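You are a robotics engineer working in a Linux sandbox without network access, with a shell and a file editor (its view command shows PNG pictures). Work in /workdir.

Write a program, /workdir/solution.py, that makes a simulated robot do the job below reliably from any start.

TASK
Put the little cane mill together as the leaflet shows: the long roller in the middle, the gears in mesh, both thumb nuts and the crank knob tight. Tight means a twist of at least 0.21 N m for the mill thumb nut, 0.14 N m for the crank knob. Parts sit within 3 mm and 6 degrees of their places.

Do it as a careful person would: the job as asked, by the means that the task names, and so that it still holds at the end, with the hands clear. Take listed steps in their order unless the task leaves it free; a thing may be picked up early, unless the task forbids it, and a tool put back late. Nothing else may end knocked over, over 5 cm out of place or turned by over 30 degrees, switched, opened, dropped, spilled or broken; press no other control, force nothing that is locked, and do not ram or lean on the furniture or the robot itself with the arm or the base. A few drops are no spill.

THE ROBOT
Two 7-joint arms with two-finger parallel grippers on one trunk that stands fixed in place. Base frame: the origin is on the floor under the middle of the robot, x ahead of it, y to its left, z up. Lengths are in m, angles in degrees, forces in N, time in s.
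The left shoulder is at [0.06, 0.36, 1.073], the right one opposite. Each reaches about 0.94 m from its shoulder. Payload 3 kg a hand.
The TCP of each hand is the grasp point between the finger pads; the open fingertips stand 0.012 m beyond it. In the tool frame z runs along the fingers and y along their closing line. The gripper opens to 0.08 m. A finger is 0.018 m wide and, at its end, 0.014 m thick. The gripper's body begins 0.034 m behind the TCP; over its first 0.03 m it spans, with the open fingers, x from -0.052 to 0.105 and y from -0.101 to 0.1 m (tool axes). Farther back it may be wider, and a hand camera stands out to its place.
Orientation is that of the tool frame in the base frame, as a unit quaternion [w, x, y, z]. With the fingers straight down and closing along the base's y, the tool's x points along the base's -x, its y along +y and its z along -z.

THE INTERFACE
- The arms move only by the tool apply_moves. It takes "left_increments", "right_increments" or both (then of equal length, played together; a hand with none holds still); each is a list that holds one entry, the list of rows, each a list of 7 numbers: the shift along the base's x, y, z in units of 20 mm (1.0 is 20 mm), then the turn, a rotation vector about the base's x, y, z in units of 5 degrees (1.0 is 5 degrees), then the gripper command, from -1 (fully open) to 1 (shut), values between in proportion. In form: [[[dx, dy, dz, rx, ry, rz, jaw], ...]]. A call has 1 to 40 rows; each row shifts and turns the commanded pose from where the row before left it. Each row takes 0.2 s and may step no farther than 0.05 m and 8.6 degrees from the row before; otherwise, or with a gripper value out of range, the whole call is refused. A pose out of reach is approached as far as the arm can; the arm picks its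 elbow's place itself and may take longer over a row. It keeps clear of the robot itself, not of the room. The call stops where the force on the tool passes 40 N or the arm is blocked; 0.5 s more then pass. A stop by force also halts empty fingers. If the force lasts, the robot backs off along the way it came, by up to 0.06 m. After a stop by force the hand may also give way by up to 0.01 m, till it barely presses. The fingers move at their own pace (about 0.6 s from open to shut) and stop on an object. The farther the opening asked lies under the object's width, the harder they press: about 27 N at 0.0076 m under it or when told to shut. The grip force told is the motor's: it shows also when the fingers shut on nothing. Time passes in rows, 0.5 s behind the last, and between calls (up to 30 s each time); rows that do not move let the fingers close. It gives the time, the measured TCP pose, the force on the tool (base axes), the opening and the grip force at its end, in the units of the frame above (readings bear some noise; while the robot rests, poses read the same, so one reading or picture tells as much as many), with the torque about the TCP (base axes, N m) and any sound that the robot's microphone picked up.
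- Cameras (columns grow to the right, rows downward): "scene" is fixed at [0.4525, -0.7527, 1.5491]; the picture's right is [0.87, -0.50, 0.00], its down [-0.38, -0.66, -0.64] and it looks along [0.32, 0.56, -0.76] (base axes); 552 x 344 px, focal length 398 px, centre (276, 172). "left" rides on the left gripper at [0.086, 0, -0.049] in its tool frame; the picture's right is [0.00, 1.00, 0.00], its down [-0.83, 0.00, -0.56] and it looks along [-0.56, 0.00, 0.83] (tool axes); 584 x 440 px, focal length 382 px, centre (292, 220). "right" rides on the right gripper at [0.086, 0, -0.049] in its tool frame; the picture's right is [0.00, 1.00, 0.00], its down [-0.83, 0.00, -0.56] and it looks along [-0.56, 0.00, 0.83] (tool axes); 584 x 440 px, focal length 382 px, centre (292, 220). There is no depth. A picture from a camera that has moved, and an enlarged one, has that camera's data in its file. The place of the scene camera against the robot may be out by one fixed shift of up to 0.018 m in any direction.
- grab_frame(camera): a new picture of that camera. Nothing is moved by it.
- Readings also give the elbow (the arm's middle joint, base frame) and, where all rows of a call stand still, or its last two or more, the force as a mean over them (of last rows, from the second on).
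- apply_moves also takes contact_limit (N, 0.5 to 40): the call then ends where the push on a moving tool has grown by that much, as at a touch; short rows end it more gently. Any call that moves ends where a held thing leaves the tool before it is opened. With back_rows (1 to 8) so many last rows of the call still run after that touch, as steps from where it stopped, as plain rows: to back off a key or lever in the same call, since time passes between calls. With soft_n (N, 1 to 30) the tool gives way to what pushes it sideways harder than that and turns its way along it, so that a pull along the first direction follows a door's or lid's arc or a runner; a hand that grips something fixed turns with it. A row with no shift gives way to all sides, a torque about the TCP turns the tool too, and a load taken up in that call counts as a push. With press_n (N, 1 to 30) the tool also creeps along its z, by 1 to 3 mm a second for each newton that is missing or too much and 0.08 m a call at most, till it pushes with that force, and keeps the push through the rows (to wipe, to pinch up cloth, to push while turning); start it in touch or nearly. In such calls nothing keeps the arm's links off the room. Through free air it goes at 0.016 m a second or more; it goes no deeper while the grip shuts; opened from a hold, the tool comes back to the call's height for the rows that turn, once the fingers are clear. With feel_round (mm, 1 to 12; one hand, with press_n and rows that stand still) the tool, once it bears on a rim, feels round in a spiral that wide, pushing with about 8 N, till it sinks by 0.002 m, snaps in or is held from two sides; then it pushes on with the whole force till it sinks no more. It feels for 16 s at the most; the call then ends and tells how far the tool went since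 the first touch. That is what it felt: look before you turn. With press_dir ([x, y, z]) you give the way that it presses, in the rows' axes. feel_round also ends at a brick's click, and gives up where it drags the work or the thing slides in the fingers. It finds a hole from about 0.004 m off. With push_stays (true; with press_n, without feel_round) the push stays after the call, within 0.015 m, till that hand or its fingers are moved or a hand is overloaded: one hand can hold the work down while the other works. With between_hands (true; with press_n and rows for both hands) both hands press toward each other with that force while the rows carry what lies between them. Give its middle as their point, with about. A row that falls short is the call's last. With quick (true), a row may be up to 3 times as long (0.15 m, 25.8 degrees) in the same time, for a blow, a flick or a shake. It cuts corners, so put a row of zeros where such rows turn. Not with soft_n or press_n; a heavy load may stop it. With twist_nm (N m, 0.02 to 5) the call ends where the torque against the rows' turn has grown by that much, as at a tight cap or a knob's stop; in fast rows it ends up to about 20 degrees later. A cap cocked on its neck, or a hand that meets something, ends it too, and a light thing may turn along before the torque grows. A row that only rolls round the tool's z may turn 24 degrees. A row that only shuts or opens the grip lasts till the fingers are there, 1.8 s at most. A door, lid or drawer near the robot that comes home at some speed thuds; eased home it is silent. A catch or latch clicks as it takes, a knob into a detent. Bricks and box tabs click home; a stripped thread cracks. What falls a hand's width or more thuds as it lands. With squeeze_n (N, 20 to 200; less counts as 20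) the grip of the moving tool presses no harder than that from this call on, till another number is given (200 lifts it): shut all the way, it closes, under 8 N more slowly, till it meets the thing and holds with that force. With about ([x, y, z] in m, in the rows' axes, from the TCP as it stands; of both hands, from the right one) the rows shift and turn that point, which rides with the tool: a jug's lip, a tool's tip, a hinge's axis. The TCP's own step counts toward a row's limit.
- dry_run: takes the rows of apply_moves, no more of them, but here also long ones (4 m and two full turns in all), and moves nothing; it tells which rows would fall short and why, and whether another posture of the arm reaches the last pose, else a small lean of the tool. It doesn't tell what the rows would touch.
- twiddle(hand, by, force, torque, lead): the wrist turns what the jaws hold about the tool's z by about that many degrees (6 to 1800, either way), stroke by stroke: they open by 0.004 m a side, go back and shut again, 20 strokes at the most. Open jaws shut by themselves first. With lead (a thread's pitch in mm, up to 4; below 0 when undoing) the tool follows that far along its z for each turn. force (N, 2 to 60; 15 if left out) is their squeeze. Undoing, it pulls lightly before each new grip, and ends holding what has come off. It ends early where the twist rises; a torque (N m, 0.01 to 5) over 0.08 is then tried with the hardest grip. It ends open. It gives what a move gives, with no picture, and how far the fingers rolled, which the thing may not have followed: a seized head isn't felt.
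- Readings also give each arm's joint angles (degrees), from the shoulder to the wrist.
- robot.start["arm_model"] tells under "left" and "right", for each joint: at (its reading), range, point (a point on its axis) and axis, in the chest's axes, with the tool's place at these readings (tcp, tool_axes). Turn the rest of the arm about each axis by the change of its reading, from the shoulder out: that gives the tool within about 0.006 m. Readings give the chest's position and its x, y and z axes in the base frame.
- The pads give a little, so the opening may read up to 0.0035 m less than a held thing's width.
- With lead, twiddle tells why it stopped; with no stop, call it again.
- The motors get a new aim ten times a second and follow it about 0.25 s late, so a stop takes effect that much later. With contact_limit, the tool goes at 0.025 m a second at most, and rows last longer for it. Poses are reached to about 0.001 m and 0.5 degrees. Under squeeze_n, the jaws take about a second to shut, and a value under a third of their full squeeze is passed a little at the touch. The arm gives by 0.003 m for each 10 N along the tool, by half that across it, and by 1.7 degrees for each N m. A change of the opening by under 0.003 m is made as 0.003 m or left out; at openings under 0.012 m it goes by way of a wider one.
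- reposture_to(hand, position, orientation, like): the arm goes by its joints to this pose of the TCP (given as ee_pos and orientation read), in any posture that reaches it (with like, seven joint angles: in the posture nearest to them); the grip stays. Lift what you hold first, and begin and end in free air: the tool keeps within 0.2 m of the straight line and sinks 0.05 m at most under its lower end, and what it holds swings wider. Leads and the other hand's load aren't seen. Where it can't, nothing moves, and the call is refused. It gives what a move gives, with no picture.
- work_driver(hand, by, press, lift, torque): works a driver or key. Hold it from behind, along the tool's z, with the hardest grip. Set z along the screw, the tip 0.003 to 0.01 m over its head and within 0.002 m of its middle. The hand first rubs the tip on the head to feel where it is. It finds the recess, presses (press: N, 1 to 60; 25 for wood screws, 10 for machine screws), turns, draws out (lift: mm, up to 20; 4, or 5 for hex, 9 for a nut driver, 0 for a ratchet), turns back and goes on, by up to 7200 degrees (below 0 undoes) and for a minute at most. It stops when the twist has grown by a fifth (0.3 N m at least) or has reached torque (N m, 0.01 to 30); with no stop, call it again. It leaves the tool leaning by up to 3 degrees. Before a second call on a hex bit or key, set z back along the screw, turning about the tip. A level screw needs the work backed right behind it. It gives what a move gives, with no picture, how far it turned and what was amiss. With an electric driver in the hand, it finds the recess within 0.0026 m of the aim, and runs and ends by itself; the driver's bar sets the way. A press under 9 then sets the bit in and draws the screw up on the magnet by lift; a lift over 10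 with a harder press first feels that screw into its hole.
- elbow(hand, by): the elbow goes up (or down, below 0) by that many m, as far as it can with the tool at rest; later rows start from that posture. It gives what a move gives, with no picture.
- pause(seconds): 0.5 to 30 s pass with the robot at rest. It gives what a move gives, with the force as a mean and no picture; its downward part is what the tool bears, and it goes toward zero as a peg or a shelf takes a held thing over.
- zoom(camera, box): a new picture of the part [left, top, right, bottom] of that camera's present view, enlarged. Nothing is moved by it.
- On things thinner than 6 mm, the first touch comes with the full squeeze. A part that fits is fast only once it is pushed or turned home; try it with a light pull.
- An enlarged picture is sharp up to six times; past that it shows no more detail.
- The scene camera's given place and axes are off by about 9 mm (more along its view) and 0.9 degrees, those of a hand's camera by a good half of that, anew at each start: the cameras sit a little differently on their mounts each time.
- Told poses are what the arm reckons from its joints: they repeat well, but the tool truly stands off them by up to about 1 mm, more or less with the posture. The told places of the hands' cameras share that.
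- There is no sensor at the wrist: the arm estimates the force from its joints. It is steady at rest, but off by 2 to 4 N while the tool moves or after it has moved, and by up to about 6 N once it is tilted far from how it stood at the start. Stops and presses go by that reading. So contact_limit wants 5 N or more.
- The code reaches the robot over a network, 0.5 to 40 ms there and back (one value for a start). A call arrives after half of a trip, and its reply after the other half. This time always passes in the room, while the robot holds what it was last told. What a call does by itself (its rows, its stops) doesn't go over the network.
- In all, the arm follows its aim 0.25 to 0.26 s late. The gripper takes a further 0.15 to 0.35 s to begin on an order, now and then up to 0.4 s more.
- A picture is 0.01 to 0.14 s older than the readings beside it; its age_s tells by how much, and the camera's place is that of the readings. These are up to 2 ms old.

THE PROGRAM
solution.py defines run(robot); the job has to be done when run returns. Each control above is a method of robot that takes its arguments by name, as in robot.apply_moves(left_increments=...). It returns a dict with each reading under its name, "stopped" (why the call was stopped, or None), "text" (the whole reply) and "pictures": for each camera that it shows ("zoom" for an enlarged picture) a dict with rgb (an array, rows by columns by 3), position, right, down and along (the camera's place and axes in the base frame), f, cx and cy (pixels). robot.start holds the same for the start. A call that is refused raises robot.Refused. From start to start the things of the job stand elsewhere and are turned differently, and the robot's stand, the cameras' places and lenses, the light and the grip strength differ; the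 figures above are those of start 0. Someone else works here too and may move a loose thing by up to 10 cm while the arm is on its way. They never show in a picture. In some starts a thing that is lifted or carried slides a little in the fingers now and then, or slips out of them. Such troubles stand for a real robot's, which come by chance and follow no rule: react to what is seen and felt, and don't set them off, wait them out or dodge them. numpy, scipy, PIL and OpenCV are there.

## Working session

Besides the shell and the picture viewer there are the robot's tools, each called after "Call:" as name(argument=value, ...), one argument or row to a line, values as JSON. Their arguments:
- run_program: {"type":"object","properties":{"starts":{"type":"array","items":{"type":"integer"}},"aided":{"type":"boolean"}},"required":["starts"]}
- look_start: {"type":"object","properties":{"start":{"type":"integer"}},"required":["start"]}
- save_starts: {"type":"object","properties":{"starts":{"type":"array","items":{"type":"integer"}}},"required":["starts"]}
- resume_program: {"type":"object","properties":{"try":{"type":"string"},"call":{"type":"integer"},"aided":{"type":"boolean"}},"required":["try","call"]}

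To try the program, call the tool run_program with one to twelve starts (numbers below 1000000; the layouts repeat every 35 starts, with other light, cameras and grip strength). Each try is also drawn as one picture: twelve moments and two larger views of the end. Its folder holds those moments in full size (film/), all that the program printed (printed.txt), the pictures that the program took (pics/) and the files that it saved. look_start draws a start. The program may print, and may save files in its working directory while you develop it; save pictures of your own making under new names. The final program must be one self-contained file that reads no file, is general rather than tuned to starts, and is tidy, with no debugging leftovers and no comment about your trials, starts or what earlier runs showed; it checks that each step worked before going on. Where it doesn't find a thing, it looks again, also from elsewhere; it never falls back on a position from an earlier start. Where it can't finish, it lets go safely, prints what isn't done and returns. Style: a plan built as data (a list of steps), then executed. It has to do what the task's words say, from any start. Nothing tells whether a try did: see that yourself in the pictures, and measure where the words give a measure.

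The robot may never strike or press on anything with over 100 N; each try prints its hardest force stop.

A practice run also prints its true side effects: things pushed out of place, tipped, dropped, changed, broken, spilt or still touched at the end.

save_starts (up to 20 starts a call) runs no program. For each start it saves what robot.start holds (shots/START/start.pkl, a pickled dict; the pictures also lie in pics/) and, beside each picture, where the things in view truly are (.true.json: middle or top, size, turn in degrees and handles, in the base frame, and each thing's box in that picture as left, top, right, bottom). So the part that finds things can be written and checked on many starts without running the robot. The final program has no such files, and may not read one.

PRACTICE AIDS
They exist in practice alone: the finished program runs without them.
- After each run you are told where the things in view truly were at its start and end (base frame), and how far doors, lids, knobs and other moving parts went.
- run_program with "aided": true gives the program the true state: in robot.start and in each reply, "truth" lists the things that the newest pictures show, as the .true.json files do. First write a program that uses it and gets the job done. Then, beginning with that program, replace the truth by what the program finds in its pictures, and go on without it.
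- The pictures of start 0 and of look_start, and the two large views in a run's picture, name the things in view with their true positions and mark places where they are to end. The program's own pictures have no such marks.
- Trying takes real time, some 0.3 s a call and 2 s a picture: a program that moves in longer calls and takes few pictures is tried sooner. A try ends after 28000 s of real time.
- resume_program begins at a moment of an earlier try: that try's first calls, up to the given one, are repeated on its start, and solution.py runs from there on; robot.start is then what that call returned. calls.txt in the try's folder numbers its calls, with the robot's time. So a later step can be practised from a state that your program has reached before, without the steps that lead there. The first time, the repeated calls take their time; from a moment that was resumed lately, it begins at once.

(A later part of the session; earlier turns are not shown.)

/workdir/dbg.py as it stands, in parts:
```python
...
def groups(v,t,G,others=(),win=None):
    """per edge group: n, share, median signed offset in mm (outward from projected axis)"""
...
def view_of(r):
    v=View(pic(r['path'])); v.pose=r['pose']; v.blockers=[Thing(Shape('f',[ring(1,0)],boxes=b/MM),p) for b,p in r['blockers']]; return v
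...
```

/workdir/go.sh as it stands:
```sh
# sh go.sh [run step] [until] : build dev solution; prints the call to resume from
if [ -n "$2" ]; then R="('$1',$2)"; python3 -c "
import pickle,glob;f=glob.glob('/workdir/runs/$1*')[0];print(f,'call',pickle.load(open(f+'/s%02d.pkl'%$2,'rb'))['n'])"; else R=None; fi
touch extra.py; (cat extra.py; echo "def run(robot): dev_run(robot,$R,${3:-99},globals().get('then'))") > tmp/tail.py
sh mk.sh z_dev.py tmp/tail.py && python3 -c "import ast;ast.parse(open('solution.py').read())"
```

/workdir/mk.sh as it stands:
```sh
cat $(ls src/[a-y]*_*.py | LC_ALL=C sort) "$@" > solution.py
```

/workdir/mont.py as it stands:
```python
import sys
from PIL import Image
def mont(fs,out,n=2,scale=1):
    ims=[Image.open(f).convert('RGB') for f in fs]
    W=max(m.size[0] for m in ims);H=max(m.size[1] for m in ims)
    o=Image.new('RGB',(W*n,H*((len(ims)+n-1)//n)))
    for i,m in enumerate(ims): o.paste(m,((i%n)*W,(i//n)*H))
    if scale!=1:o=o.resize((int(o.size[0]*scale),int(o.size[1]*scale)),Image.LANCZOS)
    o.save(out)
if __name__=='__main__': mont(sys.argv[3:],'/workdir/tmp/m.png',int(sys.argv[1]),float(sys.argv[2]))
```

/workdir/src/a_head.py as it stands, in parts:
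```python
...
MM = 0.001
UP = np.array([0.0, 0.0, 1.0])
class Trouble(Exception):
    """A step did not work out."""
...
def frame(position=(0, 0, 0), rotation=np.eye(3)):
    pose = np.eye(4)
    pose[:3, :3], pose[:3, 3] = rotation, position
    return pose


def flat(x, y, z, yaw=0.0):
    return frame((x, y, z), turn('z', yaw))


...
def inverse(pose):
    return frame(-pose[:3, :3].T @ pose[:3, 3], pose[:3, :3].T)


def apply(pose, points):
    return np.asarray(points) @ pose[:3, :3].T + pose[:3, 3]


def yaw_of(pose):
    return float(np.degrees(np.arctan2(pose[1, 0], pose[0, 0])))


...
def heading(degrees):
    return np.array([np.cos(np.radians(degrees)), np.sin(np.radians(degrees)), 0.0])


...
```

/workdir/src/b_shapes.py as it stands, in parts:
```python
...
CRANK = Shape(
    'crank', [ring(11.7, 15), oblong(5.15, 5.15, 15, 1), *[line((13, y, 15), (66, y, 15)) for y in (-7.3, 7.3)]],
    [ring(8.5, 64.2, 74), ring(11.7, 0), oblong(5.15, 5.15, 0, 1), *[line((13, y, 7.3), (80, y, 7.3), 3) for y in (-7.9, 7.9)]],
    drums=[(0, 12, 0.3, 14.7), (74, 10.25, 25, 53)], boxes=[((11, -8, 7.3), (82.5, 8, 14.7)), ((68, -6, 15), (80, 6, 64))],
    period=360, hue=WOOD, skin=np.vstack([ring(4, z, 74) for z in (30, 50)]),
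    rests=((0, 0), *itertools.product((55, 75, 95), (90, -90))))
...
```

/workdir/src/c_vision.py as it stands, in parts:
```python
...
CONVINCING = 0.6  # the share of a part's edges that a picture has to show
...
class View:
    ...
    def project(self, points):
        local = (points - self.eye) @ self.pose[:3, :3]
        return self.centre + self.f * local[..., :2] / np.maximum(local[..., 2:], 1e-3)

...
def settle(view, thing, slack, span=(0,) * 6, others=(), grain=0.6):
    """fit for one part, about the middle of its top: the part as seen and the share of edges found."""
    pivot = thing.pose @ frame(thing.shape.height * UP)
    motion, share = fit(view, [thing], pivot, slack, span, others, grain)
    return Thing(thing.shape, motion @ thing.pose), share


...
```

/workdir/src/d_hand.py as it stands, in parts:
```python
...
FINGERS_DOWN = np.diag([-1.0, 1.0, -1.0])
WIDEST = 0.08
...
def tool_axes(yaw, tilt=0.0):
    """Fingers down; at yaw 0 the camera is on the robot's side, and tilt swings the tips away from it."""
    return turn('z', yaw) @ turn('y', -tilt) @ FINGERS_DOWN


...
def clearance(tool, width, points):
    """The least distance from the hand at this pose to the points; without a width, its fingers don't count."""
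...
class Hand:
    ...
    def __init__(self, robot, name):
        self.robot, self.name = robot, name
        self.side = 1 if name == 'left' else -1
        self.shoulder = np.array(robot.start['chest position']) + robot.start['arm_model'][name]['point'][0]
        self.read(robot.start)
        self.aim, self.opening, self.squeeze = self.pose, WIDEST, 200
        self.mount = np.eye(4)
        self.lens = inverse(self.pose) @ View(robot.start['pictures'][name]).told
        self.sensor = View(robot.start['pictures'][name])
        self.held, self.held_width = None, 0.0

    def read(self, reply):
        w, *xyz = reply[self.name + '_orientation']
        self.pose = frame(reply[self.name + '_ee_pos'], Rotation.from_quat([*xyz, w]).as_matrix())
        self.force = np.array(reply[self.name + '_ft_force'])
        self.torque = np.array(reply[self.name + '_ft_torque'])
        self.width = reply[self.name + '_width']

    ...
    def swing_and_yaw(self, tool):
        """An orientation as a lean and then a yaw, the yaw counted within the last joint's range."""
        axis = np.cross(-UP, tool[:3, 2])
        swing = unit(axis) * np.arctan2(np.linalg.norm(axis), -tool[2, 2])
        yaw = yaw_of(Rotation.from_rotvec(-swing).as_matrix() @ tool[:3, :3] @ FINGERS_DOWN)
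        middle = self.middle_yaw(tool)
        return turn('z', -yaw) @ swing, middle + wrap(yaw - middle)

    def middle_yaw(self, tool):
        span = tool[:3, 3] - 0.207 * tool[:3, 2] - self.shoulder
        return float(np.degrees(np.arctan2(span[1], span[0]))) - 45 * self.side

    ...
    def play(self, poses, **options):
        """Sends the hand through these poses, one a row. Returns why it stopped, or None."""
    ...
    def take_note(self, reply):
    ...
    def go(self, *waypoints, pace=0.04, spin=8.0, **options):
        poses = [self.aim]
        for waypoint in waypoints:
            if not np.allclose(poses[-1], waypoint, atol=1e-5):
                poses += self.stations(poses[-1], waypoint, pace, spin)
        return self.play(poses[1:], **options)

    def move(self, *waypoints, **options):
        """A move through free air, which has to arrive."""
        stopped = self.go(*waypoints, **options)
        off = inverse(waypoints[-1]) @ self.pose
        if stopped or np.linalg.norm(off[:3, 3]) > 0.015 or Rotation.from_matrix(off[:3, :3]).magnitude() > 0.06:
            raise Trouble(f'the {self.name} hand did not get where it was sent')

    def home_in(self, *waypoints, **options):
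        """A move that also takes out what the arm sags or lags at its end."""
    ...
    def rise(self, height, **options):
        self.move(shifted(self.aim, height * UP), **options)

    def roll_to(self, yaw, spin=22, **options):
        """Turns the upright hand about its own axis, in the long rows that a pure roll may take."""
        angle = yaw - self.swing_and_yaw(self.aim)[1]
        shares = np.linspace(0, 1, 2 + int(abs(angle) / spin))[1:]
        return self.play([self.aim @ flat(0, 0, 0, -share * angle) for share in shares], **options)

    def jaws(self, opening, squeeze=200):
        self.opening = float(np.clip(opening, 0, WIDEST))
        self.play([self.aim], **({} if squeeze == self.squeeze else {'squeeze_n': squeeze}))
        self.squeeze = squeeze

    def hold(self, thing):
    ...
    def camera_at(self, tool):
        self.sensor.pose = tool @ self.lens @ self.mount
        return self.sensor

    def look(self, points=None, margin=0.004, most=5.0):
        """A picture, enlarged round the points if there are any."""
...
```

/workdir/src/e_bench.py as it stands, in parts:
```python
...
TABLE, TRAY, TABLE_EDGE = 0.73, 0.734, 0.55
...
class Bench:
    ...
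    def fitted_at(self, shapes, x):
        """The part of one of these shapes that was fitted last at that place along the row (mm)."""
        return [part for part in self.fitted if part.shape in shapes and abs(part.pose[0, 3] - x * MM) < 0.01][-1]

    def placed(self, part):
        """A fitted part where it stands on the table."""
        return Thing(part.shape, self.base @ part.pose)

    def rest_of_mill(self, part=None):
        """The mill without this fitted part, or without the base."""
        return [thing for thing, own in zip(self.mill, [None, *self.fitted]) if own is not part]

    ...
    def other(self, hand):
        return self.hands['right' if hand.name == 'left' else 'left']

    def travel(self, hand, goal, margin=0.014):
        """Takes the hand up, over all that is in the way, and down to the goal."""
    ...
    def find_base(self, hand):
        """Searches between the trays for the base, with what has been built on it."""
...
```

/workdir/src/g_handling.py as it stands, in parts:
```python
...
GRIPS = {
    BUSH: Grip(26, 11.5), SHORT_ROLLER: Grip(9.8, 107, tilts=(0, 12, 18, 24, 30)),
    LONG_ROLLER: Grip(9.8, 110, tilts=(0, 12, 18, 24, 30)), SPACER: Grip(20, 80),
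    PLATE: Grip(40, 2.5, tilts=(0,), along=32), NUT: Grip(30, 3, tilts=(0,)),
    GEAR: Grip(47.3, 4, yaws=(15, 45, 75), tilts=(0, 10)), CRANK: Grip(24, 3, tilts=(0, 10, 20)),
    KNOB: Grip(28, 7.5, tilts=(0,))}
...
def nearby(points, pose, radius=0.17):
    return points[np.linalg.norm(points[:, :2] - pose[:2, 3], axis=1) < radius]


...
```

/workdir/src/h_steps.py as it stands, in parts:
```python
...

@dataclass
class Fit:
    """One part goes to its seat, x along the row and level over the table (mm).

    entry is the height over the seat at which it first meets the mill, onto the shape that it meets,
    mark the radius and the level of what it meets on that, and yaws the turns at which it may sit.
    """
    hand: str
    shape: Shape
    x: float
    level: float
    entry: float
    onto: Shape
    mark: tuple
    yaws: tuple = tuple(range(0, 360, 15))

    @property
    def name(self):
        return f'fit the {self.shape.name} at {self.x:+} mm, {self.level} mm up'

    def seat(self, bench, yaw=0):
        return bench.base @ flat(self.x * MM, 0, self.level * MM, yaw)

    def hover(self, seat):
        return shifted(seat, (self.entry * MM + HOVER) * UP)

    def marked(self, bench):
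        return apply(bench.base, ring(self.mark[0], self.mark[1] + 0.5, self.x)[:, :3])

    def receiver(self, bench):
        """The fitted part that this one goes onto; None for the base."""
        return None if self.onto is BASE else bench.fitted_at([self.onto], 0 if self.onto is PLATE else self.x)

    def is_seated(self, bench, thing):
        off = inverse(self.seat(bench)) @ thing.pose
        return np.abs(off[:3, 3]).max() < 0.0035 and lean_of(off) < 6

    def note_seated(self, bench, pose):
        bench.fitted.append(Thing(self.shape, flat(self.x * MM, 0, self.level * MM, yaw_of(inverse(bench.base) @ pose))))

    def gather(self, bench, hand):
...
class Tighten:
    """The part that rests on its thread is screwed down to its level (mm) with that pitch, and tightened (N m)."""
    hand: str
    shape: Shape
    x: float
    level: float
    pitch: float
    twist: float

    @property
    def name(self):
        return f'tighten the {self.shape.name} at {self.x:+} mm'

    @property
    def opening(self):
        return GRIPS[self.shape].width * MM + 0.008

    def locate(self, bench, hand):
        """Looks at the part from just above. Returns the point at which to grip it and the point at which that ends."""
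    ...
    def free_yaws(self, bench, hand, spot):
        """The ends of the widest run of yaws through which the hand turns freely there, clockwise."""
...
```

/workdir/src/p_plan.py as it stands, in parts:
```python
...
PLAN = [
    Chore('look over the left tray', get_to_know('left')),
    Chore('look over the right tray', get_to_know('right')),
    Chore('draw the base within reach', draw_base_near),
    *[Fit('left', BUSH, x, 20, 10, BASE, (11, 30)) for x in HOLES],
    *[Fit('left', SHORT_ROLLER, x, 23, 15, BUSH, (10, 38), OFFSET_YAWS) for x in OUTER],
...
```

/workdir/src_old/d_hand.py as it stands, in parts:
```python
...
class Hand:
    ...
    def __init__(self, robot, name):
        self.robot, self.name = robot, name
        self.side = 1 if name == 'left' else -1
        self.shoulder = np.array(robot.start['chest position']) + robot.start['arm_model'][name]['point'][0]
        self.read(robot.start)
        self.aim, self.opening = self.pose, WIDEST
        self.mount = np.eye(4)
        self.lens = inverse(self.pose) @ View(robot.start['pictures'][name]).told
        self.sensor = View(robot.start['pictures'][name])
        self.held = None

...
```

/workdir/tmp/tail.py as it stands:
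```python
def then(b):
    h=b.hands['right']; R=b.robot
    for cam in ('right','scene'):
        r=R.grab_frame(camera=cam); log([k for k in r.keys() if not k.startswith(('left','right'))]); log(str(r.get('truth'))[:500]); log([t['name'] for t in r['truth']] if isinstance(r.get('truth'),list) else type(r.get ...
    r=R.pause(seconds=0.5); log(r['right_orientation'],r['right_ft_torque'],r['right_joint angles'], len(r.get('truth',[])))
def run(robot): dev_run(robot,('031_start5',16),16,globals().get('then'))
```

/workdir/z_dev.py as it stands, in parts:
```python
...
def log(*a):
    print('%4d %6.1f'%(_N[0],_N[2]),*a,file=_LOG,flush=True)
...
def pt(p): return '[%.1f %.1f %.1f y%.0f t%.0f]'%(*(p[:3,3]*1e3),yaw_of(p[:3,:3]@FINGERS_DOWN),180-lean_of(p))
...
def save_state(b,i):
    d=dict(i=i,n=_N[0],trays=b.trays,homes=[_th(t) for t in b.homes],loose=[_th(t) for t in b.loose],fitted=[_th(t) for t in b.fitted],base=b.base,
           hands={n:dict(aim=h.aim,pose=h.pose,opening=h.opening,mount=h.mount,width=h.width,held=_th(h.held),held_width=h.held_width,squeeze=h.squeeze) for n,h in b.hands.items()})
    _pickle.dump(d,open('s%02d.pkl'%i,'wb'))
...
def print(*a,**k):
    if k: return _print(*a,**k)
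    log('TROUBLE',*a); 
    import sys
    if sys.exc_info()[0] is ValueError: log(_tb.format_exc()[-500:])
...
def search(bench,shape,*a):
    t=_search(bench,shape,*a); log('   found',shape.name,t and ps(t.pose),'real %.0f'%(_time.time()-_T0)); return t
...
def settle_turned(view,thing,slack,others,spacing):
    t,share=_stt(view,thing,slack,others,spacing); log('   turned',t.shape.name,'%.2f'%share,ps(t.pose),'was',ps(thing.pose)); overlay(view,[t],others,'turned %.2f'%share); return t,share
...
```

```bash
cd /workdir; cat runs/033_start5/log.txt | cut -c1-700
```

```text
 580    0.0 END real 0
 581    0.0 ['stopped', 'text', 'taken', 'truth', 'pictures']
 581    0.0 [{'name': 'cane mill base', 'centre': [0.666, -0.118, 0.799], 'size': [0.24, 0.127, 0.138], 'yaw': -124.0, 'tilt': 0, 'foot_top_z': [0.73, 0.868]}, {'name': 'short mill roller', 'centre': [0.65, -0.158, 0.813], 'size': [0.04, 0.04, 0.123], 'yaw': -137.0, 'tilt': 0, 'foot_top_z': [0.752, 0.875]}, {'name': 'mill gear', 'centre': [0.65, 0.235, 0.741], 'size': [0.048, 0.048, 0.014], 'yaw': -90.0, 'tilt': 0, 'foot_top_z': [0.734, 0.748]}, {'name': 'mill bush', 'centre': [0.696, -0.088, 0.849], 'size'
 581    0.0 ['cane mill base', 'short mill roller', 'mill gear', 'mill bush', 'mill bush', 'long mill roller', 'mill gear', 'mill bush', 'short mill roller', 'mill gear', 'mill spacer', 'mill spacer', 'mill top plate', 'mill crank', 'mill thumb nut', 'mill gear tray']
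 582    0.0 ['stopped', 'text', 'taken', 'truth', 'pictures']
 582    0.0 [{'name': 'cane mill base', 'centre': [0.666, -0.118, 0.799], 'size': [0.24, 0.127, 0.138], 'yaw': -124.0, 'tilt': 0, 'foot_top_z': [0.73, 0.868]}, {'name': 'short mill roller', 'centre': [0.65, -0.158, 0.813], 'size': [0.04, 0.04, 0.123], 'yaw': -137.0, 'tilt': 0, 'foot_top_z': [0.752, 0.875]}, {'name': 'mill gear', 'centre': [0.65, 0.235, 0.741], 'size': [0.048, 0.048, 0.014], 'yaw': -90.0, 'tilt': 0, 'foot_top_z': [0.734, 0.748]}, {'name': 'mill bush', 'centre': [0.696, -0.088, 0.849], 'size'
 582    0.0 ['cane mill base', 'short mill roller', 'mill gear', 'mill bush', 'mill bush', 'long mill roller', 'mill gear', 'mill bush', 'short mill roller', 'mill gear', 'mill spacer', 'mill spacer', 'mill top plate', 'mill crank', 'mill thumb nut', 'mill thumb nut']
 583  871.9    ! pause {'seconds': 0.5}  
 583  871.9 [-0.009, -0.093, 0.996, -0.002] [0.14, 0.14, -0.15] [5.3, 17.6, 10.3, 119.7, -4.4, 44.1, 7.7] 16
```

```bash
cd /workdir && python3 - <<'EOF'
import re,numpy as np
for s in (3,5,13,0,10,4):
    L=open(f'runs/031_start{s}/log.txt').read().split('\n'); D=[]
    for l in L:
        m=re.search(r'stroke (\S+)\.\.(\S+) \[.* y(\S+) t.*T (\S+) \(200',l)
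        if m: a,b,y,T=map(float,m.groups()); D.append((a-y+180)%360-180)
    print(s,np.histogram(D,[-2,1.5,3.5,6.5,12,22.5,30])[0])
EOF
cat > extra.py <<'EOF'
def then(b):
    h=b.hands['right']; st=PLAN[16]; R=b.robot
    spot,floor=st.locate(b,h); pts=floor+np.array([[.02,.02,-.01],[-.02,-.02,-.01]])
    def nut():
        px=h.camera_at(h.pose).project(floor-.007*UP); r=R.zoom(camera='right',box=[int(px[0]-70),int(px[1]-60),int(px[0]+70),int(px[1]+45)])
        T=[t for t in r['truth'] if 'nut' in t['name']]; B=[t['yaw'] for t in r['truth'] if 'plate' in t['name']]
        return [(t['yaw'],t['centre']) for t in T],B
    up=0.004*UP
    h.home_in(frame(spot+up,h.aim[:3,:3]),pace=0.008); log(nut())
    def tw(**k):
        r=R.twiddle(hand='right',**k); h.take_note(r); h.aim=h.pose; log('      ',pt(h.pose),nut()); return r
    for _ in range(4):
        if tw(by=1800,lead=1.25,force=4,torque=0.07)['stopped']: break
    h.rise(0.02)
    a,e=st.free_yaws(b,h,floor); log(a,e); h.roll_to(a); h.jaws(st.opening)
    def stroke(z,sq,ang,spin,tq=None):
        h.roll_to(a); h.home_in(frame(floor+z*MM*UP,tool_axes(a)),pace=.005); h.jaws(0,sq); t0=h.torque[2]
        s=h.roll_to(a-ang,spin=spin,**({'twist_nm':tq} if tq else {})); t1=h.torque[2]; y=a-h.swing_and_yaw(h.pose)[1]; h.jaws(st.opening,sq); t2=h.torque[2]
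        log('z',z,'sq',sq,'ang',ang,'spin',spin,'tq',tq,'STOP' if s else '','went %.1f'%y,'%.2f %.2f %.2f'%(t0,t1,t2),nut())
    for tq in (.1,.1,.1,.15,.15,.15,.2,.2,.2,.25,.25,.25,.3,.3,.3,.4,.4,.4,.5,.5): stroke(4,200,4,.5,tq)
    for _ in range(2): stroke(4,200,30,2)
    for tq in (.2,.2,.25,.25,.3,.3,.3,.4,.4,.4,.5,.5): stroke(0,200,4,.5,tq)
    for _ in range(2): stroke(0,200,30,2)
    for _ in range(2): stroke(0,200,44,22)
EOF
sh go.sh 031_start5 16 16
```

```text
3 [34 23  7  4  8  1]
5 [ 11  22  31  46 151  67]
13 [ 1  6  4  3 53  8]
0 [ 64 166  26   3   6   6]
10 [ 10  13  17  53 153  34]
4 [ 39  12  83 117  20  23]
/workdir/runs/031_start5 call 580
```

Call:
resume_program(
  try="031_start5",
  call=580,
  aided=true,
)

```text
start 5: the program ran to its end; ended at 1253 s after 184 calls; force stops 0; side effects: none; picture: runs/034_start5/film.png
truly, at the start (base frame, m): cane mill base middle [0.821, -0.142, 0.799], turned -93.0 degrees; mill bush middle [0.78, 0.235, 0.743], turned -90.0 degrees; mill bush middle [0.72, 0.235, 0.743], turned -90.0 degrees; short mill roller middle [0.86, 0.235, 0.797], turned -90.0 degrees; mill gear middle [0.65, 0.235, 0.741], turned -90.0 degrees; mill bush middle [0.807, 0.163, 0.743], turned 14.0 degrees; mill bush middle [0.727, 0.173, 0.743], turned 33.0 degrees; long mill roller middle [0.86, 0.065, 0.81], turned -90.0 degrees; mill gear middle [0.65, 0.15, 0.741], turned -90.0 degrees; mill bush middle [0.781, 0.086, 0.743], turned -55.0 degrees; mill bush middle [0.72, 0.065, 0.743], turned -90.0 degrees; short mill roller middle [0.86, 0.15, 0.797], turned -90.0 degrees; mill gear middle [0.65, 0.065, 0.741], turned -90.0 degrees; mill spacer middle [0.878, -0.469, 0.78], turned -86.0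 degrees; mill spacer middle [0.882, -0.529, 0.78], turned -86.0 degrees; mill top plate middle [0.749, -0.432, 0.747], turned -86.0 degrees
truly, at the end (base frame, m): cane mill base middle [0.666, -0.118, 0.799], turned -124.0 degrees; mill bush middle [0.673, -0.124, 0.759], turned -142.0 degrees; short mill roller middle [0.65, -0.158, 0.813], turned -137.0 degrees; mill gear middle [0.65, 0.235, 0.741], turned -90.0 degrees; mill bush middle [0.696, -0.089, 0.849], turned -38.0 degrees; mill bush middle [0.65, -0.158, 0.849], turned 37.0 degrees; long mill roller middle [0.673, -0.124, 0.826], turned -123.0 degrees; mill gear middle [0.65, 0.15, 0.741], turned -90.0 degrees; mill bush middle [0.673, -0.125, 0.849], turned -105.0 degrees; mill bush middle [0.696, -0.088, 0.759], turned -51.0 degrees; short mill roller middle [0.695, -0.088, 0.813], turned -139.0 degrees; mill gear middle [0.65, 0.065, 0.741], turned -90.0 degrees; mill spacer middle [0.617, -0.206, 0.794], turned -64.0 degrees; mill spacer middle [0.729, -0.041, 0.794], turned -48.0 degrees; mill top plate middle [0.673, -0.124, 0.845], turned 56.0 degrees; mill crank middle [0.812, -0.365, 0.766], turned -86.0 degrees
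```

```bash
cd /workdir; cat runs/034_start5/log.txt | sed "s/'hand': 'right', //; s/the twist at the wrist/twist/g" | cut -c12-160
```

```text
 END real 0
    fit locate thumb nut 1.00 d [-0.9 -0.1  0.4] [-0.  0.  0.] [618.2 -207.4 857.1 y10.6 l0.0]
 ([(-76.0, [0.618, -0.206, 0.864])], [56.0])
    ! twiddle {'by': 1800, 'lead': 1.25, 'force': 4, 'torque': 0.07}  fingers rolled: 851.0 | strokes: 8
        [618.3 -207.2 874.4 y-119 t0] ([(165.0, [0.618, -0.206, 0.862])], [56.0])
    ! twiddle {'by': 1800, 'lead': 1.25, 'force': 4, 'torque': 0.07}  fingers rolled: 541.0 | strokes: 8
        [618.9 -206.8 873.0 y-119 t0] ([(-34.0, [0.618, -0.206, 0.86])], [56.0])
    ! twiddle {'by': 1800, 'lead': 1.25, 'force': 4, 'torque': 0.07}  fingers rolled: 678.0 | strokes: 10
        [618.6 -207.1 871.2 y-17 t0] ([(3.0, [0.618, -0.206, 0.857])], [56.0])
    ! twiddle {'by': 1800, 'lead': 1.25, 'force': 4, 'torque': 0.07} twist rose to the torque asked for fingers rolled: 70.0 | strokes: 3 | stopped: 
        [618.5 -207.0 870.9 y-90 t0] ([(-73.0, [0.618, -0.206, 0.857]), (-86.0, [0.664, -0.437, 0.741])], [56.0])
 125.28640884103676 -14.71359115896324
 z 4 sq 200 ang 4 spin 0.5 tq 0.1 STOP went 1.2 -0.19 -0.09 -0.07 ([(-73.0, [0.618, -0.206, 0.857])], [56.0])
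 z 4 sq 200 ang 4 spin 0.5 tq 0.1 STOP went 0.8 -0.22 -0.10 -0.08 ([(-73.0, [0.618, -0.206, 0.857])], [56.0])
 z 4 sq 200 ang 4 spin 0.5 tq 0.1 STOP went 2.9 -0.19 -0.08 -0.06 ([(-73.0, [0.618, -0.206, 0.857])], [56.0])
 z 4 sq 200 ang 4 spin 0.5 tq 0.15  went 3.6 -0.08 -0.04 -0.09 ([(-74.0, [0.618, -0.206, 0.857])], [56.0])
 z 4 sq 200 ang 4 spin 0.5 tq 0.15 STOP went 3.3 -0.14 -0.05 0.00 ([(-74.0, [0.618, -0.206, 0.857])], [56.0])
 z 4 sq 200 ang 4 spin 0.5 tq 0.15 STOP went 2.1 -0.20 -0.12 -0.07 ([(-73.0, [0.618, -0.206, 0.857])], [56.0])
 z 4 sq 200 ang 4 spin 0.5 tq 0.2 STOP went 2.5 -0.22 0.05 0.01 ([(-73.0, [0.618, -0.206, 0.857])], [56.0])
 z 4 sq 200 ang 4 spin 0.5 tq 0.2 STOP went 1.7 -0.16 0.07 0.07 ([(-73.0, [0.618, -0.206, 0.857])], [56.0])
 z 4 sq 200 ang 4 spin 0.5 tq 0.2  went 3.8 -0.07 -0.06 -0.15 ([(-75.0, [0.618, -0.206, 0.857])], [56.0])
 z 4 sq 200 ang 4 spin 0.5 tq 0.25  went 3.6 -0.15 -0.14 -0.17 ([(-74.0, [0.618, -0.206, 0.857])], [56.0])
 z 4 sq 200 ang 4 spin 0.5 tq 0.25  went 4.0 0.01 -0.16 -0.17 ([(-75.0, [0.618, -0.206, 0.857])], [56.0])
 z 4 sq 200 ang 4 spin 0.5 tq 0.25  went 3.6 -0.22 -0.10 -0.09 ([(-75.0, [0.618, -0.206, 0.857])], [56.0])
 z 4 sq 200 ang 4 spin 0.5 tq 0.3  went 4.0 -0.09 0.01 -0.04 ([(-75.0, [0.618, -0.206, 0.857])], [56.0])
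 z 4 sq 200 ang 4 spin 0.5 tq 0.3  went 4.1 -0.25 -0.10 -0.17 ([(-75.0, [0.618, -0.206, 0.857])], [56.0])
 z 4 sq 200 ang 4 spin 0.5 tq 0.3  went 4.0 -0.13 -0.07 -0.13 ([(-75.0, [0.618, -0.206, 0.857])], [56.0])
 z 4 sq 200 ang 4 spin 0.5 tq 0.4  went 3.6 0.03 0.01 0.03 ([(-75.0, [0.618, -0.206, 0.857])], [56.0])
 z 4 sq 200 ang 4 spin 0.5 tq 0.4  went 3.9 -0.17 0.08 0.04 ([(-75.0, [0.618, -0.206, 0.857])], [56.0])
 z 4 sq 200 ang 4 spin 0.5 tq 0.4  went 3.9 0.06 0.03 -0.02 ([(-75.0, [0.618, -0.206, 0.857])], [56.0])
 z 4 sq 200 ang 4 spin 0.5 tq 0.5  went 3.7 -0.06 -0.01 -0.03 ([(-75.0, [0.618, -0.206, 0.857])], [56.0])
 z 4 sq 200 ang 4 spin 0.5 tq 0.5  went 3.9 -0.03 -0.01 -0.04 ([(-75.0, [0.618, -0.206, 0.857])], [56.0])
 z 4 sq 200 ang 30 spin 2 tq None  went 29.7 0.13 0.20 -0.16 ([(-98.0, [0.618, -0.206, 0.857])], [56.0])
 z 4 sq 200 ang 30 spin 2 tq None  went 29.6 0.08 0.05 -0.14 ([(-98.0, [0.618, -0.206, 0.857])], [56.0])
                                                 ~~~^^
ution.py", line 1953, in nut
mera_at(h.pose).project(floor-.007*UP); r=R.zoom(camera='right',box=[int(px[0]-70),int(px[1]-60),int(px[0]+70),int(px[1]+45)])
                                          ~~~~~~^^^^^^^^^^^^^^^^^^^^^^^^^^^^^^^^^^^^^^^^^^^^^^^^^^^^^^^^^^^^^^^^^^^^^^^^^^^^^^
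ution.py", line 1851, in g
); _N[0]+=1; _N[2]=r.get('t',_N[2]) or _N[2]
t/tools/robot_link.py", line 67, in call
self._answer()
~~~~~~~~~~~~^^
t/tools/robot_link.py", line 53, in _answer
efused(got["refused"])
4 is not a number from 0 to 440
```

```bash
cd /workdir && cat > extra.py <<'EOF'
def then(b):
    h=b.hands['right']; st=PLAN[16]; R=b.robot
    spot,floor=st.locate(b,h)
    def nut():
        px=h.camera_at(h.pose).project(floor-.007*UP); r=R.zoom(camera='right',box=[int(px[0]-70),int(px[1]-60),int(px[0]+70),min(440,int(px[1]+45))])
        return [t['yaw'] for t in r['truth'] if 'nut' in t['name'] and t['centre'][2]>.8]
    up=0.004*UP
    h.home_in(frame(spot+up,h.aim[:3,:3]),pace=0.008); log(nut())
    def tw(**k):
        r=R.twiddle(hand='right',**k); h.take_note(r); h.aim=h.pose; log('      ',pt(h.pose),nut()); return r
    tw(by=1000,lead=1.25,torque=0.21);tw(by=900,lead=1.25,torque=0.21)
    for _ in range(4):
        if tw(by=1800,lead=1.25,force=4,torque=0.07)['stopped']: break
    h.rise(0.02)
    a,e=st.free_yaws(b,h,floor); a-=20; h.roll_to(a); h.jaws(st.opening)
    def stroke(z,sq,ang,spin,steps=1):
        h.roll_to(a); h.home_in(frame(floor+z*MM*UP,tool_axes(a)),pace=.005); h.jaws(0,sq); t0=h.torque[2]; S=[];W=[]
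        for k in range(1,steps+1): h.roll_to(a-ang*k/steps,spin=spin); S.append(h.torque[2]); W.append(h.width*1e3)
        h.jaws(st.opening,sq); t2=h.torque[2]
        log('z',z,'ang',ang,'spin',spin,'t0 %.2f held %.2f'%(t0,S[-1]-t2),nut(),*([np.round((np.array(S)-t2)*100).astype(int),np.round(W,1)] if steps>1 else []))
    for ang in (6,6,8,8,10,10,12,12,14,14,16,16,20,20): stroke(0,200,ang,2)
    for _ in range(2): stroke(0,200,48,2,16)
    for _ in range(2): stroke(0,200,44,22)
    for z in (4,4,-1.5,-1.5): stroke(z,200,30,2)
    np.set_printoptions(linewidth=300)
EOF
sh go.sh 031_start5 16 16
```

```text
/workdir/runs/031_start5 call 580
```

Call:
resume_program(
  try="031_start5",
  call=580,
  aided=true,
)

```text
start 5: the program ran to its end; ended at 1215 s after 199 calls; force stops 0; side effects: none; picture: runs/035_start5/film.png
truly, at the start (base frame, m): cane mill base middle [0.821, -0.142, 0.799], turned -93.0 degrees; mill bush middle [0.78, 0.235, 0.743], turned -90.0 degrees; mill bush middle [0.72, 0.235, 0.743], turned -90.0 degrees; short mill roller middle [0.86, 0.235, 0.797], turned -90.0 degrees; mill gear middle [0.65, 0.235, 0.741], turned -90.0 degrees; mill bush middle [0.807, 0.163, 0.743], turned 14.0 degrees; mill bush middle [0.727, 0.173, 0.743], turned 33.0 degrees; long mill roller middle [0.86, 0.065, 0.81], turned -90.0 degrees; mill gear middle [0.65, 0.15, 0.741], turned -90.0 degrees; mill bush middle [0.781, 0.086, 0.743], turned -55.0 degrees; mill bush middle [0.72, 0.065, 0.743], turned -90.0 degrees; short mill roller middle [0.86, 0.15, 0.797], turned -90.0 degrees; mill gear middle [0.65, 0.065, 0.741], turned -90.0 degrees; mill spacer middle [0.878, -0.469, 0.78], turned -86.0 degrees; mill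 spacer middle [0.882, -0.529, 0.78], turned -86.0 degrees; mill top plate middle [0.749, -0.432, 0.747], turned -86.0 degrees
truly, at the end (base frame, m): cane mill base middle [0.666, -0.118, 0.799], turned -124.0 degrees; short mill roller middle [0.65, -0.158, 0.813], turned -137.0 degrees; mill gear middle [0.65, 0.235, 0.741], turned -90.0 degrees; mill bush middle [0.696, -0.089, 0.849], turned -38.0 degrees; mill bush middle [0.65, -0.158, 0.849], turned 37.0 degrees; long mill roller middle [0.673, -0.124, 0.826], turned -123.0 degrees; mill gear middle [0.65, 0.15, 0.741], turned -90.0 degrees; mill bush middle [0.673, -0.125, 0.849], turned -105.0 degrees; short mill roller middle [0.696, -0.088, 0.813], turned -139.0 degrees; mill gear middle [0.65, 0.065, 0.741], turned -90.0 degrees; mill spacer middle [0.617, -0.206, 0.794], turned -64.0 degrees; mill spacer middle [0.729, -0.041, 0.794], turned -48.0 degrees; mill top plate middle [0.673, -0.124, 0.845], turned 56.0 degrees; mill crank middle [0.812, -0.365, 0.766], turned -86.0 degrees; mill thumb nut middle [0.617, -0.206, 0.857], turned -105.0 degrees; mill gear tray middle [0.764, -0.431, 0.743], turned -86.0 degrees
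```

```bash
cd /workdir; cat runs/035_start5/log.txt | sed "s/'hand': 'right', //; s/the twist at the wrist/twist/g" | cut -c12-260
```

```text
 END real 0
    fit locate thumb nut 1.00 d [-0.9 -0.1  0.5] [-0.  0.  0.] [618.2 -207.4 857.2 y10.6 l0.0]
 [-76.0]
    ! twiddle {'by': 1000, 'lead': 1.25, 'torque': 0.21}  fingers rolled: 1000.0 | strokes: 7
        [618.7 -206.1 873.5 y-89 t1] [15.0]
    ! twiddle {'by': 900, 'lead': 1.25, 'torque': 0.21}  fingers rolled: 900.0 | strokes: 6
        [618.7 -207.0 871.2 y-90 t1] [-164.0]
    ! twiddle {'by': 1800, 'lead': 1.25, 'force': 4, 'torque': 0.07} twist rose to the torque asked for fingers rolled: 257.0 | strokes: 4 | stopped: twist rose to the torque asked for
        [618.6 -206.9 870.9 y2 t1] [-73.0]
 z 0 ang 6 spin 2 t0 -0.12 held 0.09 [-79.0]
 z 0 ang 6 spin 2 t0 -0.05 held -0.10 [-85.0]
 z 0 ang 8 spin 2 t0 0.06 held 0.22 [-93.0]
 z 0 ang 8 spin 2 t0 -0.17 held 0.23 [-96.0]
 z 0 ang 10 spin 2 t0 -0.14 held 0.25 [-98.0]
 z 0 ang 10 spin 2 t0 -0.15 held 0.38 [-98.0]
 z 0 ang 12 spin 2 t0 0.03 held 0.28 [-99.0]
 z 0 ang 12 spin 2 t0 -0.14 held 0.32 [-100.0]
 z 0 ang 14 spin 2 t0 -0.03 held 0.25 [-100.0]
 z 0 ang 14 spin 2 t0 -0.11 held 0.16 [-100.0]
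 z 0 ang 16 spin 2 t0 -0.14 held 0.26 [-101.0]
 z 0 ang 16 spin 2 t0 -0.09 held 0.14 [-101.0]
 z 0 ang 20 spin 2 t0 -0.20 held 0.25 [-101.0]
 z 0 ang 20 spin 2 t0 -0.05 held 0.24 [-102.0]
 z 0 ang 48 spin 2 t0 -0.23 held 0.27 [-103.0] [ -3 -13 -16  -4  14   6  -1  -7 -10 -12 -15 -22 -18 -16   2  27] [29.2 29.2 28.8 28.8 28.8 28.8 29.2 29.2 29.6 29.6 29.2 29.2 28.8 28.8

 z 0 ang 48 spin 2 t0 -0.02 held 0.31 [-104.0] [12 10 10 -5  8 31  2  6 12 12 11 -3 12 -7 20 31] [29.2 29.2 28.8 28.8 28.8 28.8 29.2 29.2 29.2 29.6 29.2 29.2 29.2 28.8

 z 0 ang 44 spin 22 t0 -0.17 held 0.08 [-104.0]
 z 0 ang 44 spin 22 t0 0.07 held -0.10 [-104.0]
 z 4 ang 30 spin 2 t0 -0.16 held 0.26 [-105.0]
 z 4 ang 30 spin 2 t0 -0.17 held 0.10 [-105.0]
 z -1.5 ang 30 spin 2 t0 -0.06 held 0.11 [-105.0]
 z -1.5 ang 30 spin 2 t0 -0.16 held 0.35 [-105.0]
```

```bash
cd /workdir && : > extra.py
python3 - <<'EOF'
s=open('/workdir/src/h_steps.py').read()
i=s.index("@dataclass\nclass Tighten:")
s=s[:i]+'''@dataclass
class Tighten:
    """The part that rests on its thread is screwed down to its level (mm) with that pitch, and tightened (N m)."""
    hand: str
    shape: Shape
    x: float
    level: float
    pitch: float
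    twist: float

    @property
    def name(self):
        return f'tighten the {self.shape.name} at {self.x:+} mm'

    @property
    def opening(self):
        return GRIPS[self.shape].width * MM + 0.008

    def grip_point(self, place, level):
        return np.array([*place[:2], TABLE + level + (GRIPS[self.shape].tips + 12) * MM])

    def locate(self, bench, hand, yaw):
        """Looks at the part from just above. Returns where it is to be gripped once it is down, and how far that is."""
        part = bench.fitted_at([self.shape], self.x)
        thing = bench.placed(part)
        hand.jaws(self.opening)
        bench.travel(hand, frame(self.grip_point(thing.pose[:3, 3], part.pose[2, 3] + 0.03), tool_axes(yaw)), margin=0.008)
        seen, share = settle(hand.look(thing.hull), thing, (1.5, 1.5, 3, 0, 0, 0), (4, 4, 9, 0, 0, 0), grain=0.4)
        if share < CONVINCING:
            raise Trouble(f'the {self.shape.name} is not on its thread')
        part.pose[2, 3] = max(seen.pose[2, 3] - TABLE, self.level * MM)
        return self.grip_point(seen.pose[:3, 3], self.level * MM), part.pose[2, 3] - self.level * MM

    def free_yaw(self, bench, hand):
        """The yaw about which the hand has most room to turn at the part."""
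        spot = self.grip_point(apply(bench.base, [self.x * MM, 0, 0]), self.level * MM)
        obstacles = nearby(bench.obstacles(), frame(spot))
        obstacles = obstacles[obstacles[:, 2] > spot[2] + 0.01]
        middle = hand.middle_yaw(frame(spot, FINGERS_DOWN))
        return max(middle + np.arange(-90, 91, 10), key=lambda yaw: -abs(yaw - middle) * 1e-5 + min(
            clearance(frame(spot, tool_axes(yaw + extra)), None, obstacles) for extra in range(-30, 31, 10)))

    def run_down(self, bench, hand):
        """Spins the part down with a light grip, held high so that the hand clears its neighbours."""
        for _ in range(7):
            spot, height = self.locate(bench, hand, self.free_yaw(bench, hand))
            hand.home_in(frame(spot + (height + self.lift * MM) * UP, hand.aim[:3, :3]), pace=0.008)
            degrees = min(900, (height / MM + 0.5) / self.pitch * 360)
            seated = hand.twiddle(degrees, self.pitch, 0.5 * self.twist)
            hand.rise(0.02)
            if height < 0.004 and seated or height < 0.001 and self.turns_along:
                return
        raise Trouble(f'the {self.shape.name} does not run down its thread')

    def stroke(self, hand, spot, start, end, **options):
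        """Grips the part hard at one yaw, turns it toward the other and lets go. Returns the twist that it met."""
        if hand.roll_to(start + 4):
            raise Trouble(f'the hand met something beside the {self.shape.name}')
        hand.home_in(frame(spot, tool_axes(start)), pace=0.008)
        hand.jaws(0)
        if hand.width < self.opening - 0.014:
            raise Trouble(f'the fingers did not close on the {self.shape.name}')
        limit = self.twist + 0.15
        stopped, loaded = hand.roll_to(end, twist_nm=limit, **options), hand.torque[2]
        hand.jaws(self.opening)
        return limit if stopped else loaded - hand.torque[2]

    def pull_tight(self, hand, spot, yaw):
        """Turns on till the part has withstood the twist several times, since one reading may be well off."""
        withstood = 0
        for _ in range(14):
            withstood += self.stroke(hand, spot, yaw + 18, yaw - 18, spin=2) > self.twist
            if withstood == 5:
                return
        raise Trouble(f'the {self.shape.name} does not get tight')

    def __call__(self, bench):
        hand = bench.hands[self.hand]
        self.run_down(bench, hand)
        yaw = self.free_yaw(bench, hand)
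        self.pull_tight(hand, self.locate(bench, hand, yaw)[0], yaw)
        hand.rise(0.05)
        bench.find_base(hand)


@dataclass
class TightenOnCrank(Tighten):
    """The crank would turn along, so it is brought round to that heading, where the other hand stands in its way."""
    heading: float = 120
    lift, turns_along = 1, True

    def see_crank(self, bench, hand):
        part = bench.fitted_at([CRANK], 0)
        crank = bench.placed(part)
        view = bench.view_of(hand, crank.pose[:3, 3], 0.3)
        seen, share = settle_turned(view, crank, (2, 2, 1, 0, 0, 4), bench.rest_of_mill(part), 8)
        if share < 0.8 * CONVINCING:
            raise Trouble('the crank is not to be seen')
        part.pose = flat(*part.pose[:3, 3], yaw_of(inverse(bench.base) @ seen.pose))
        return seen.pose

    def bring_round(self, bench, hand):
        """Turns the crank by its knob till it points near the heading. Returns its pose."""
        for _ in range(7):
            crank = self.see_crank(bench, hand)
            ahead = (yaw_of(crank) - self.heading + 25) % 360 - 25
            if ahead < 25:
                return crank
            yaw = self.free_yaw(bench, hand)
            spot, _ = self.locate(bench, hand, yaw)
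            for _ in range(2):
                self.stroke(hand, spot, yaw + ahead / 4, yaw - ahead / 4, spin=8)
            hand.rise(0.05)
        raise Trouble('the crank does not come round')

    def __call__(self, bench):
        hand = bench.hands[self.hand]
        helper = bench.other(hand)
        self.run_down(bench, hand)
        crank = self.bring_round(bench, hand)
        spot, _ = self.locate(bench, hand, yaw_of(crank))
        stop = frame(apply(crank, np.array([74, 0, 45]) * MM), tool_axes(yaw_of(crank) - 180, 55))
        before = stop @ frame(-0.09 * UP)
        helper.jaws(0.036)
        helper.move(before)
        if helper.go(stop, pace=0.005, contact_limit=8):
            raise Trouble("the fingers met the crank's handle")
        self.pull_tight(hand, spot, hand.swing_and_yaw(hand.aim)[1])
        helper.jaws(0.05)
        helper.move(before, pace=0.015)
        hand.rise(0.05)


'''
s=s.replace('''    pitch: float
    twist: float

''','''    pitch: float
    twist: float
    lift, turns_along = 3.5, False

''')
open('/workdir/src/h_steps.py','w').write(s)
def sub(p,a,b):
    s=open(p).read(); assert s.count(a)==1,(p,a,s.count(a)); open(p,'w').write(s.replace(a,b))
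sub('/workdir/src/d_hand.py','''    def jaws(self, opening, squeeze=200):
        self.opening = float(np.clip(opening, 0, WIDEST))
        self.play([self.aim], **({} if squeeze == self.squeeze else {'squeeze_n': squeeze}))
        self.squeeze = squeeze
''','''    def twiddle(self, degrees, pitch, twist):
        """Spins what is between the fingers down its thread. Returns whether it met that twist."""
        reply = self.robot.twiddle(hand=self.name, by=float(degrees), lead=pitch, torque=twist)
        self.read(reply)
        self.aim, self.opening = self.pose, self.width
        return 'twist' in (reply['stopped'] or '')

    def jaws(self, opening):
        self.opening = float(np.clip(opening, 0, WIDEST))
        self.play([self.aim])
''')
sub('/workdir/src/d_hand.py',"self.aim, self.opening, self.squeeze = self.pose, WIDEST, 200","self.aim, self.opening = self.pose, WIDEST")
sub('/workdir/z_dev.py',",squeeze=h.squeeze","")
EOF
awk '/STEP 19/{f=1} f' runs/031_start13/log.txt | cut -c1-170 | head -40; ls runs/031_start13/o16*.jpg runs/031_start13/o17*.jpg
```

```text
1608 2228.3 STEP 19 fit the gear at -42 mm, 128 mm up real 2002
1614 2242.7    fit refit base 0.71 d [ 0.3  1.4 -0.4] [0.5 0.2 0.7] [713.5 17.0 728.5 y118.2 l0.5]
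1615 2242.7    turned short roller 0.93 [734.0 -19.3 750.7 y-18.5 l0.0] was [734.3 -18.9 751.7 y-16.5 l0.0]
1618 2247.6    fit take gear 1.00 d [ 0.6  0.7 -0.3] [-0.   0.  -0.1] [649.7 299.2 733.4 y-90.1 l0.0]
1623 2253.0    grip w 46.7 F 31 [649.7 298.9 751.1 y-15 t10]
1624 2254.6    ! apply_moves {} stopped in row 4 (left hand): the held thing left the tool; the commanded p 
1624 2254.6 TROUBLE fit the gear at -42 mm, 128 mm up: the gear slipped out of the fingers
1640 2279.2    found gear [561.0 347.8 764.1 y-75.9 l93.9] real 2031
1641 2279.2    ! dry_run {}  every row is in reach
1646 2290.7    fit settle_freely gear 0.24 d [-0.3  1.2  4.5] [-0.1  1.1  0.5] [564.7 348.1 761.2 y-77.7 l93.7]
1646 2290.7    fit settle_freely gear 0.21 d [ 0.1 -0.5 -1.1] [ 3.3 -0.9 -0.5] [563.9 348.1 762.4 y-65.6 l97.1]
1646 2290.7 TROUBLE fit the gear at -42 mm, 128 mm up: the gear is no longer where it was
1662 2314.9    found gear [555.1 536.5 763.4 y-108.2 l92.0] real 2050
1663 2314.9    ! dry_run {}  every row is in reach
1668 2324.4    fit settle_freely gear 0.09 d [0.5 0.7 1.4] [3.  4.  2.6] [555.5 535.2 762.4 y-100.4 l94.7]
1668 2324.4    fit settle_freely gear 0.10 d [ 0.2  0.  -1.3] [3.  2.3 0.3] [554.2 535.3 763.3 y-92.5 l97.6]
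1668 2324.4 TROUBLE fit the gear at -42 mm, 128 mm up: the gear is no longer where it was
1684 2343.0    found gear [706.0 302.3 763.9 y160.3 l94.2] real 2070
1686 2351.4    ! dry_run {}  every row is in reach
1691 2359.1    fit settle_freely gear 0.17 d [-1.1  0.1  1.4] [-5.1 -4.9 -1.3] [706.7 300.3 762.7 y147.1 l89.2]
1691 2359.1    fit settle_freely gear 0.18 d [-0.2 -0.2  0.3] [ 0.5 -4.4 -0.7] [707.1 299.6 762.9 y153.9 l89.8]
1691 2359.1 TROUBLE fit the gear at -42 mm, 128 mm up: the gear is no longer where it was
1707 2386.8    found gear [744.5 98.4 764.3 y-41.3 l95.7] real 2093
1707 2386.8 TROUBLE fit the gear at -42 mm, 128 mm up: the gear lies where no hand can set it right
1714 2401.3 TROUBLE fit the gear at -42 mm, 128 mm up: the gear lies where no hand can set it right
1721 2411.0 TROUBLE fit the gear at -42 mm, 128 mm up: the gear lies where no hand can set it right
1721 2411.0 FAILED
1721 2411.0 END real 2110
runs/031_start13/o1614_101.jpg
runs/031_start13/o1615_102.jpg
runs/031_start13/o1618_103.jpg
runs/031_start13/o1640_104.jpg
runs/031_start13/o1646_105.jpg
runs/031_start13/o1646_106.jpg
runs/031_start13/o1662_107.jpg
runs/031_start13/o1668_108.jpg
runs/031_start13/o1668_109.jpg
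runs/031_start13/o1684_110.jpg
runs/031_start13/o1691_111.jpg
runs/031_start13/o1691_112.jpg
runs/031_start13/o1707_113.jpg
```

```bash
cd /workdir && python3 mont.py 3 0.85 runs/031_start13/o1640_104.jpg runs/031_start13/o1662_107.jpg runs/031_start13/o1684_110.jpg
```

```text
(no output)
```

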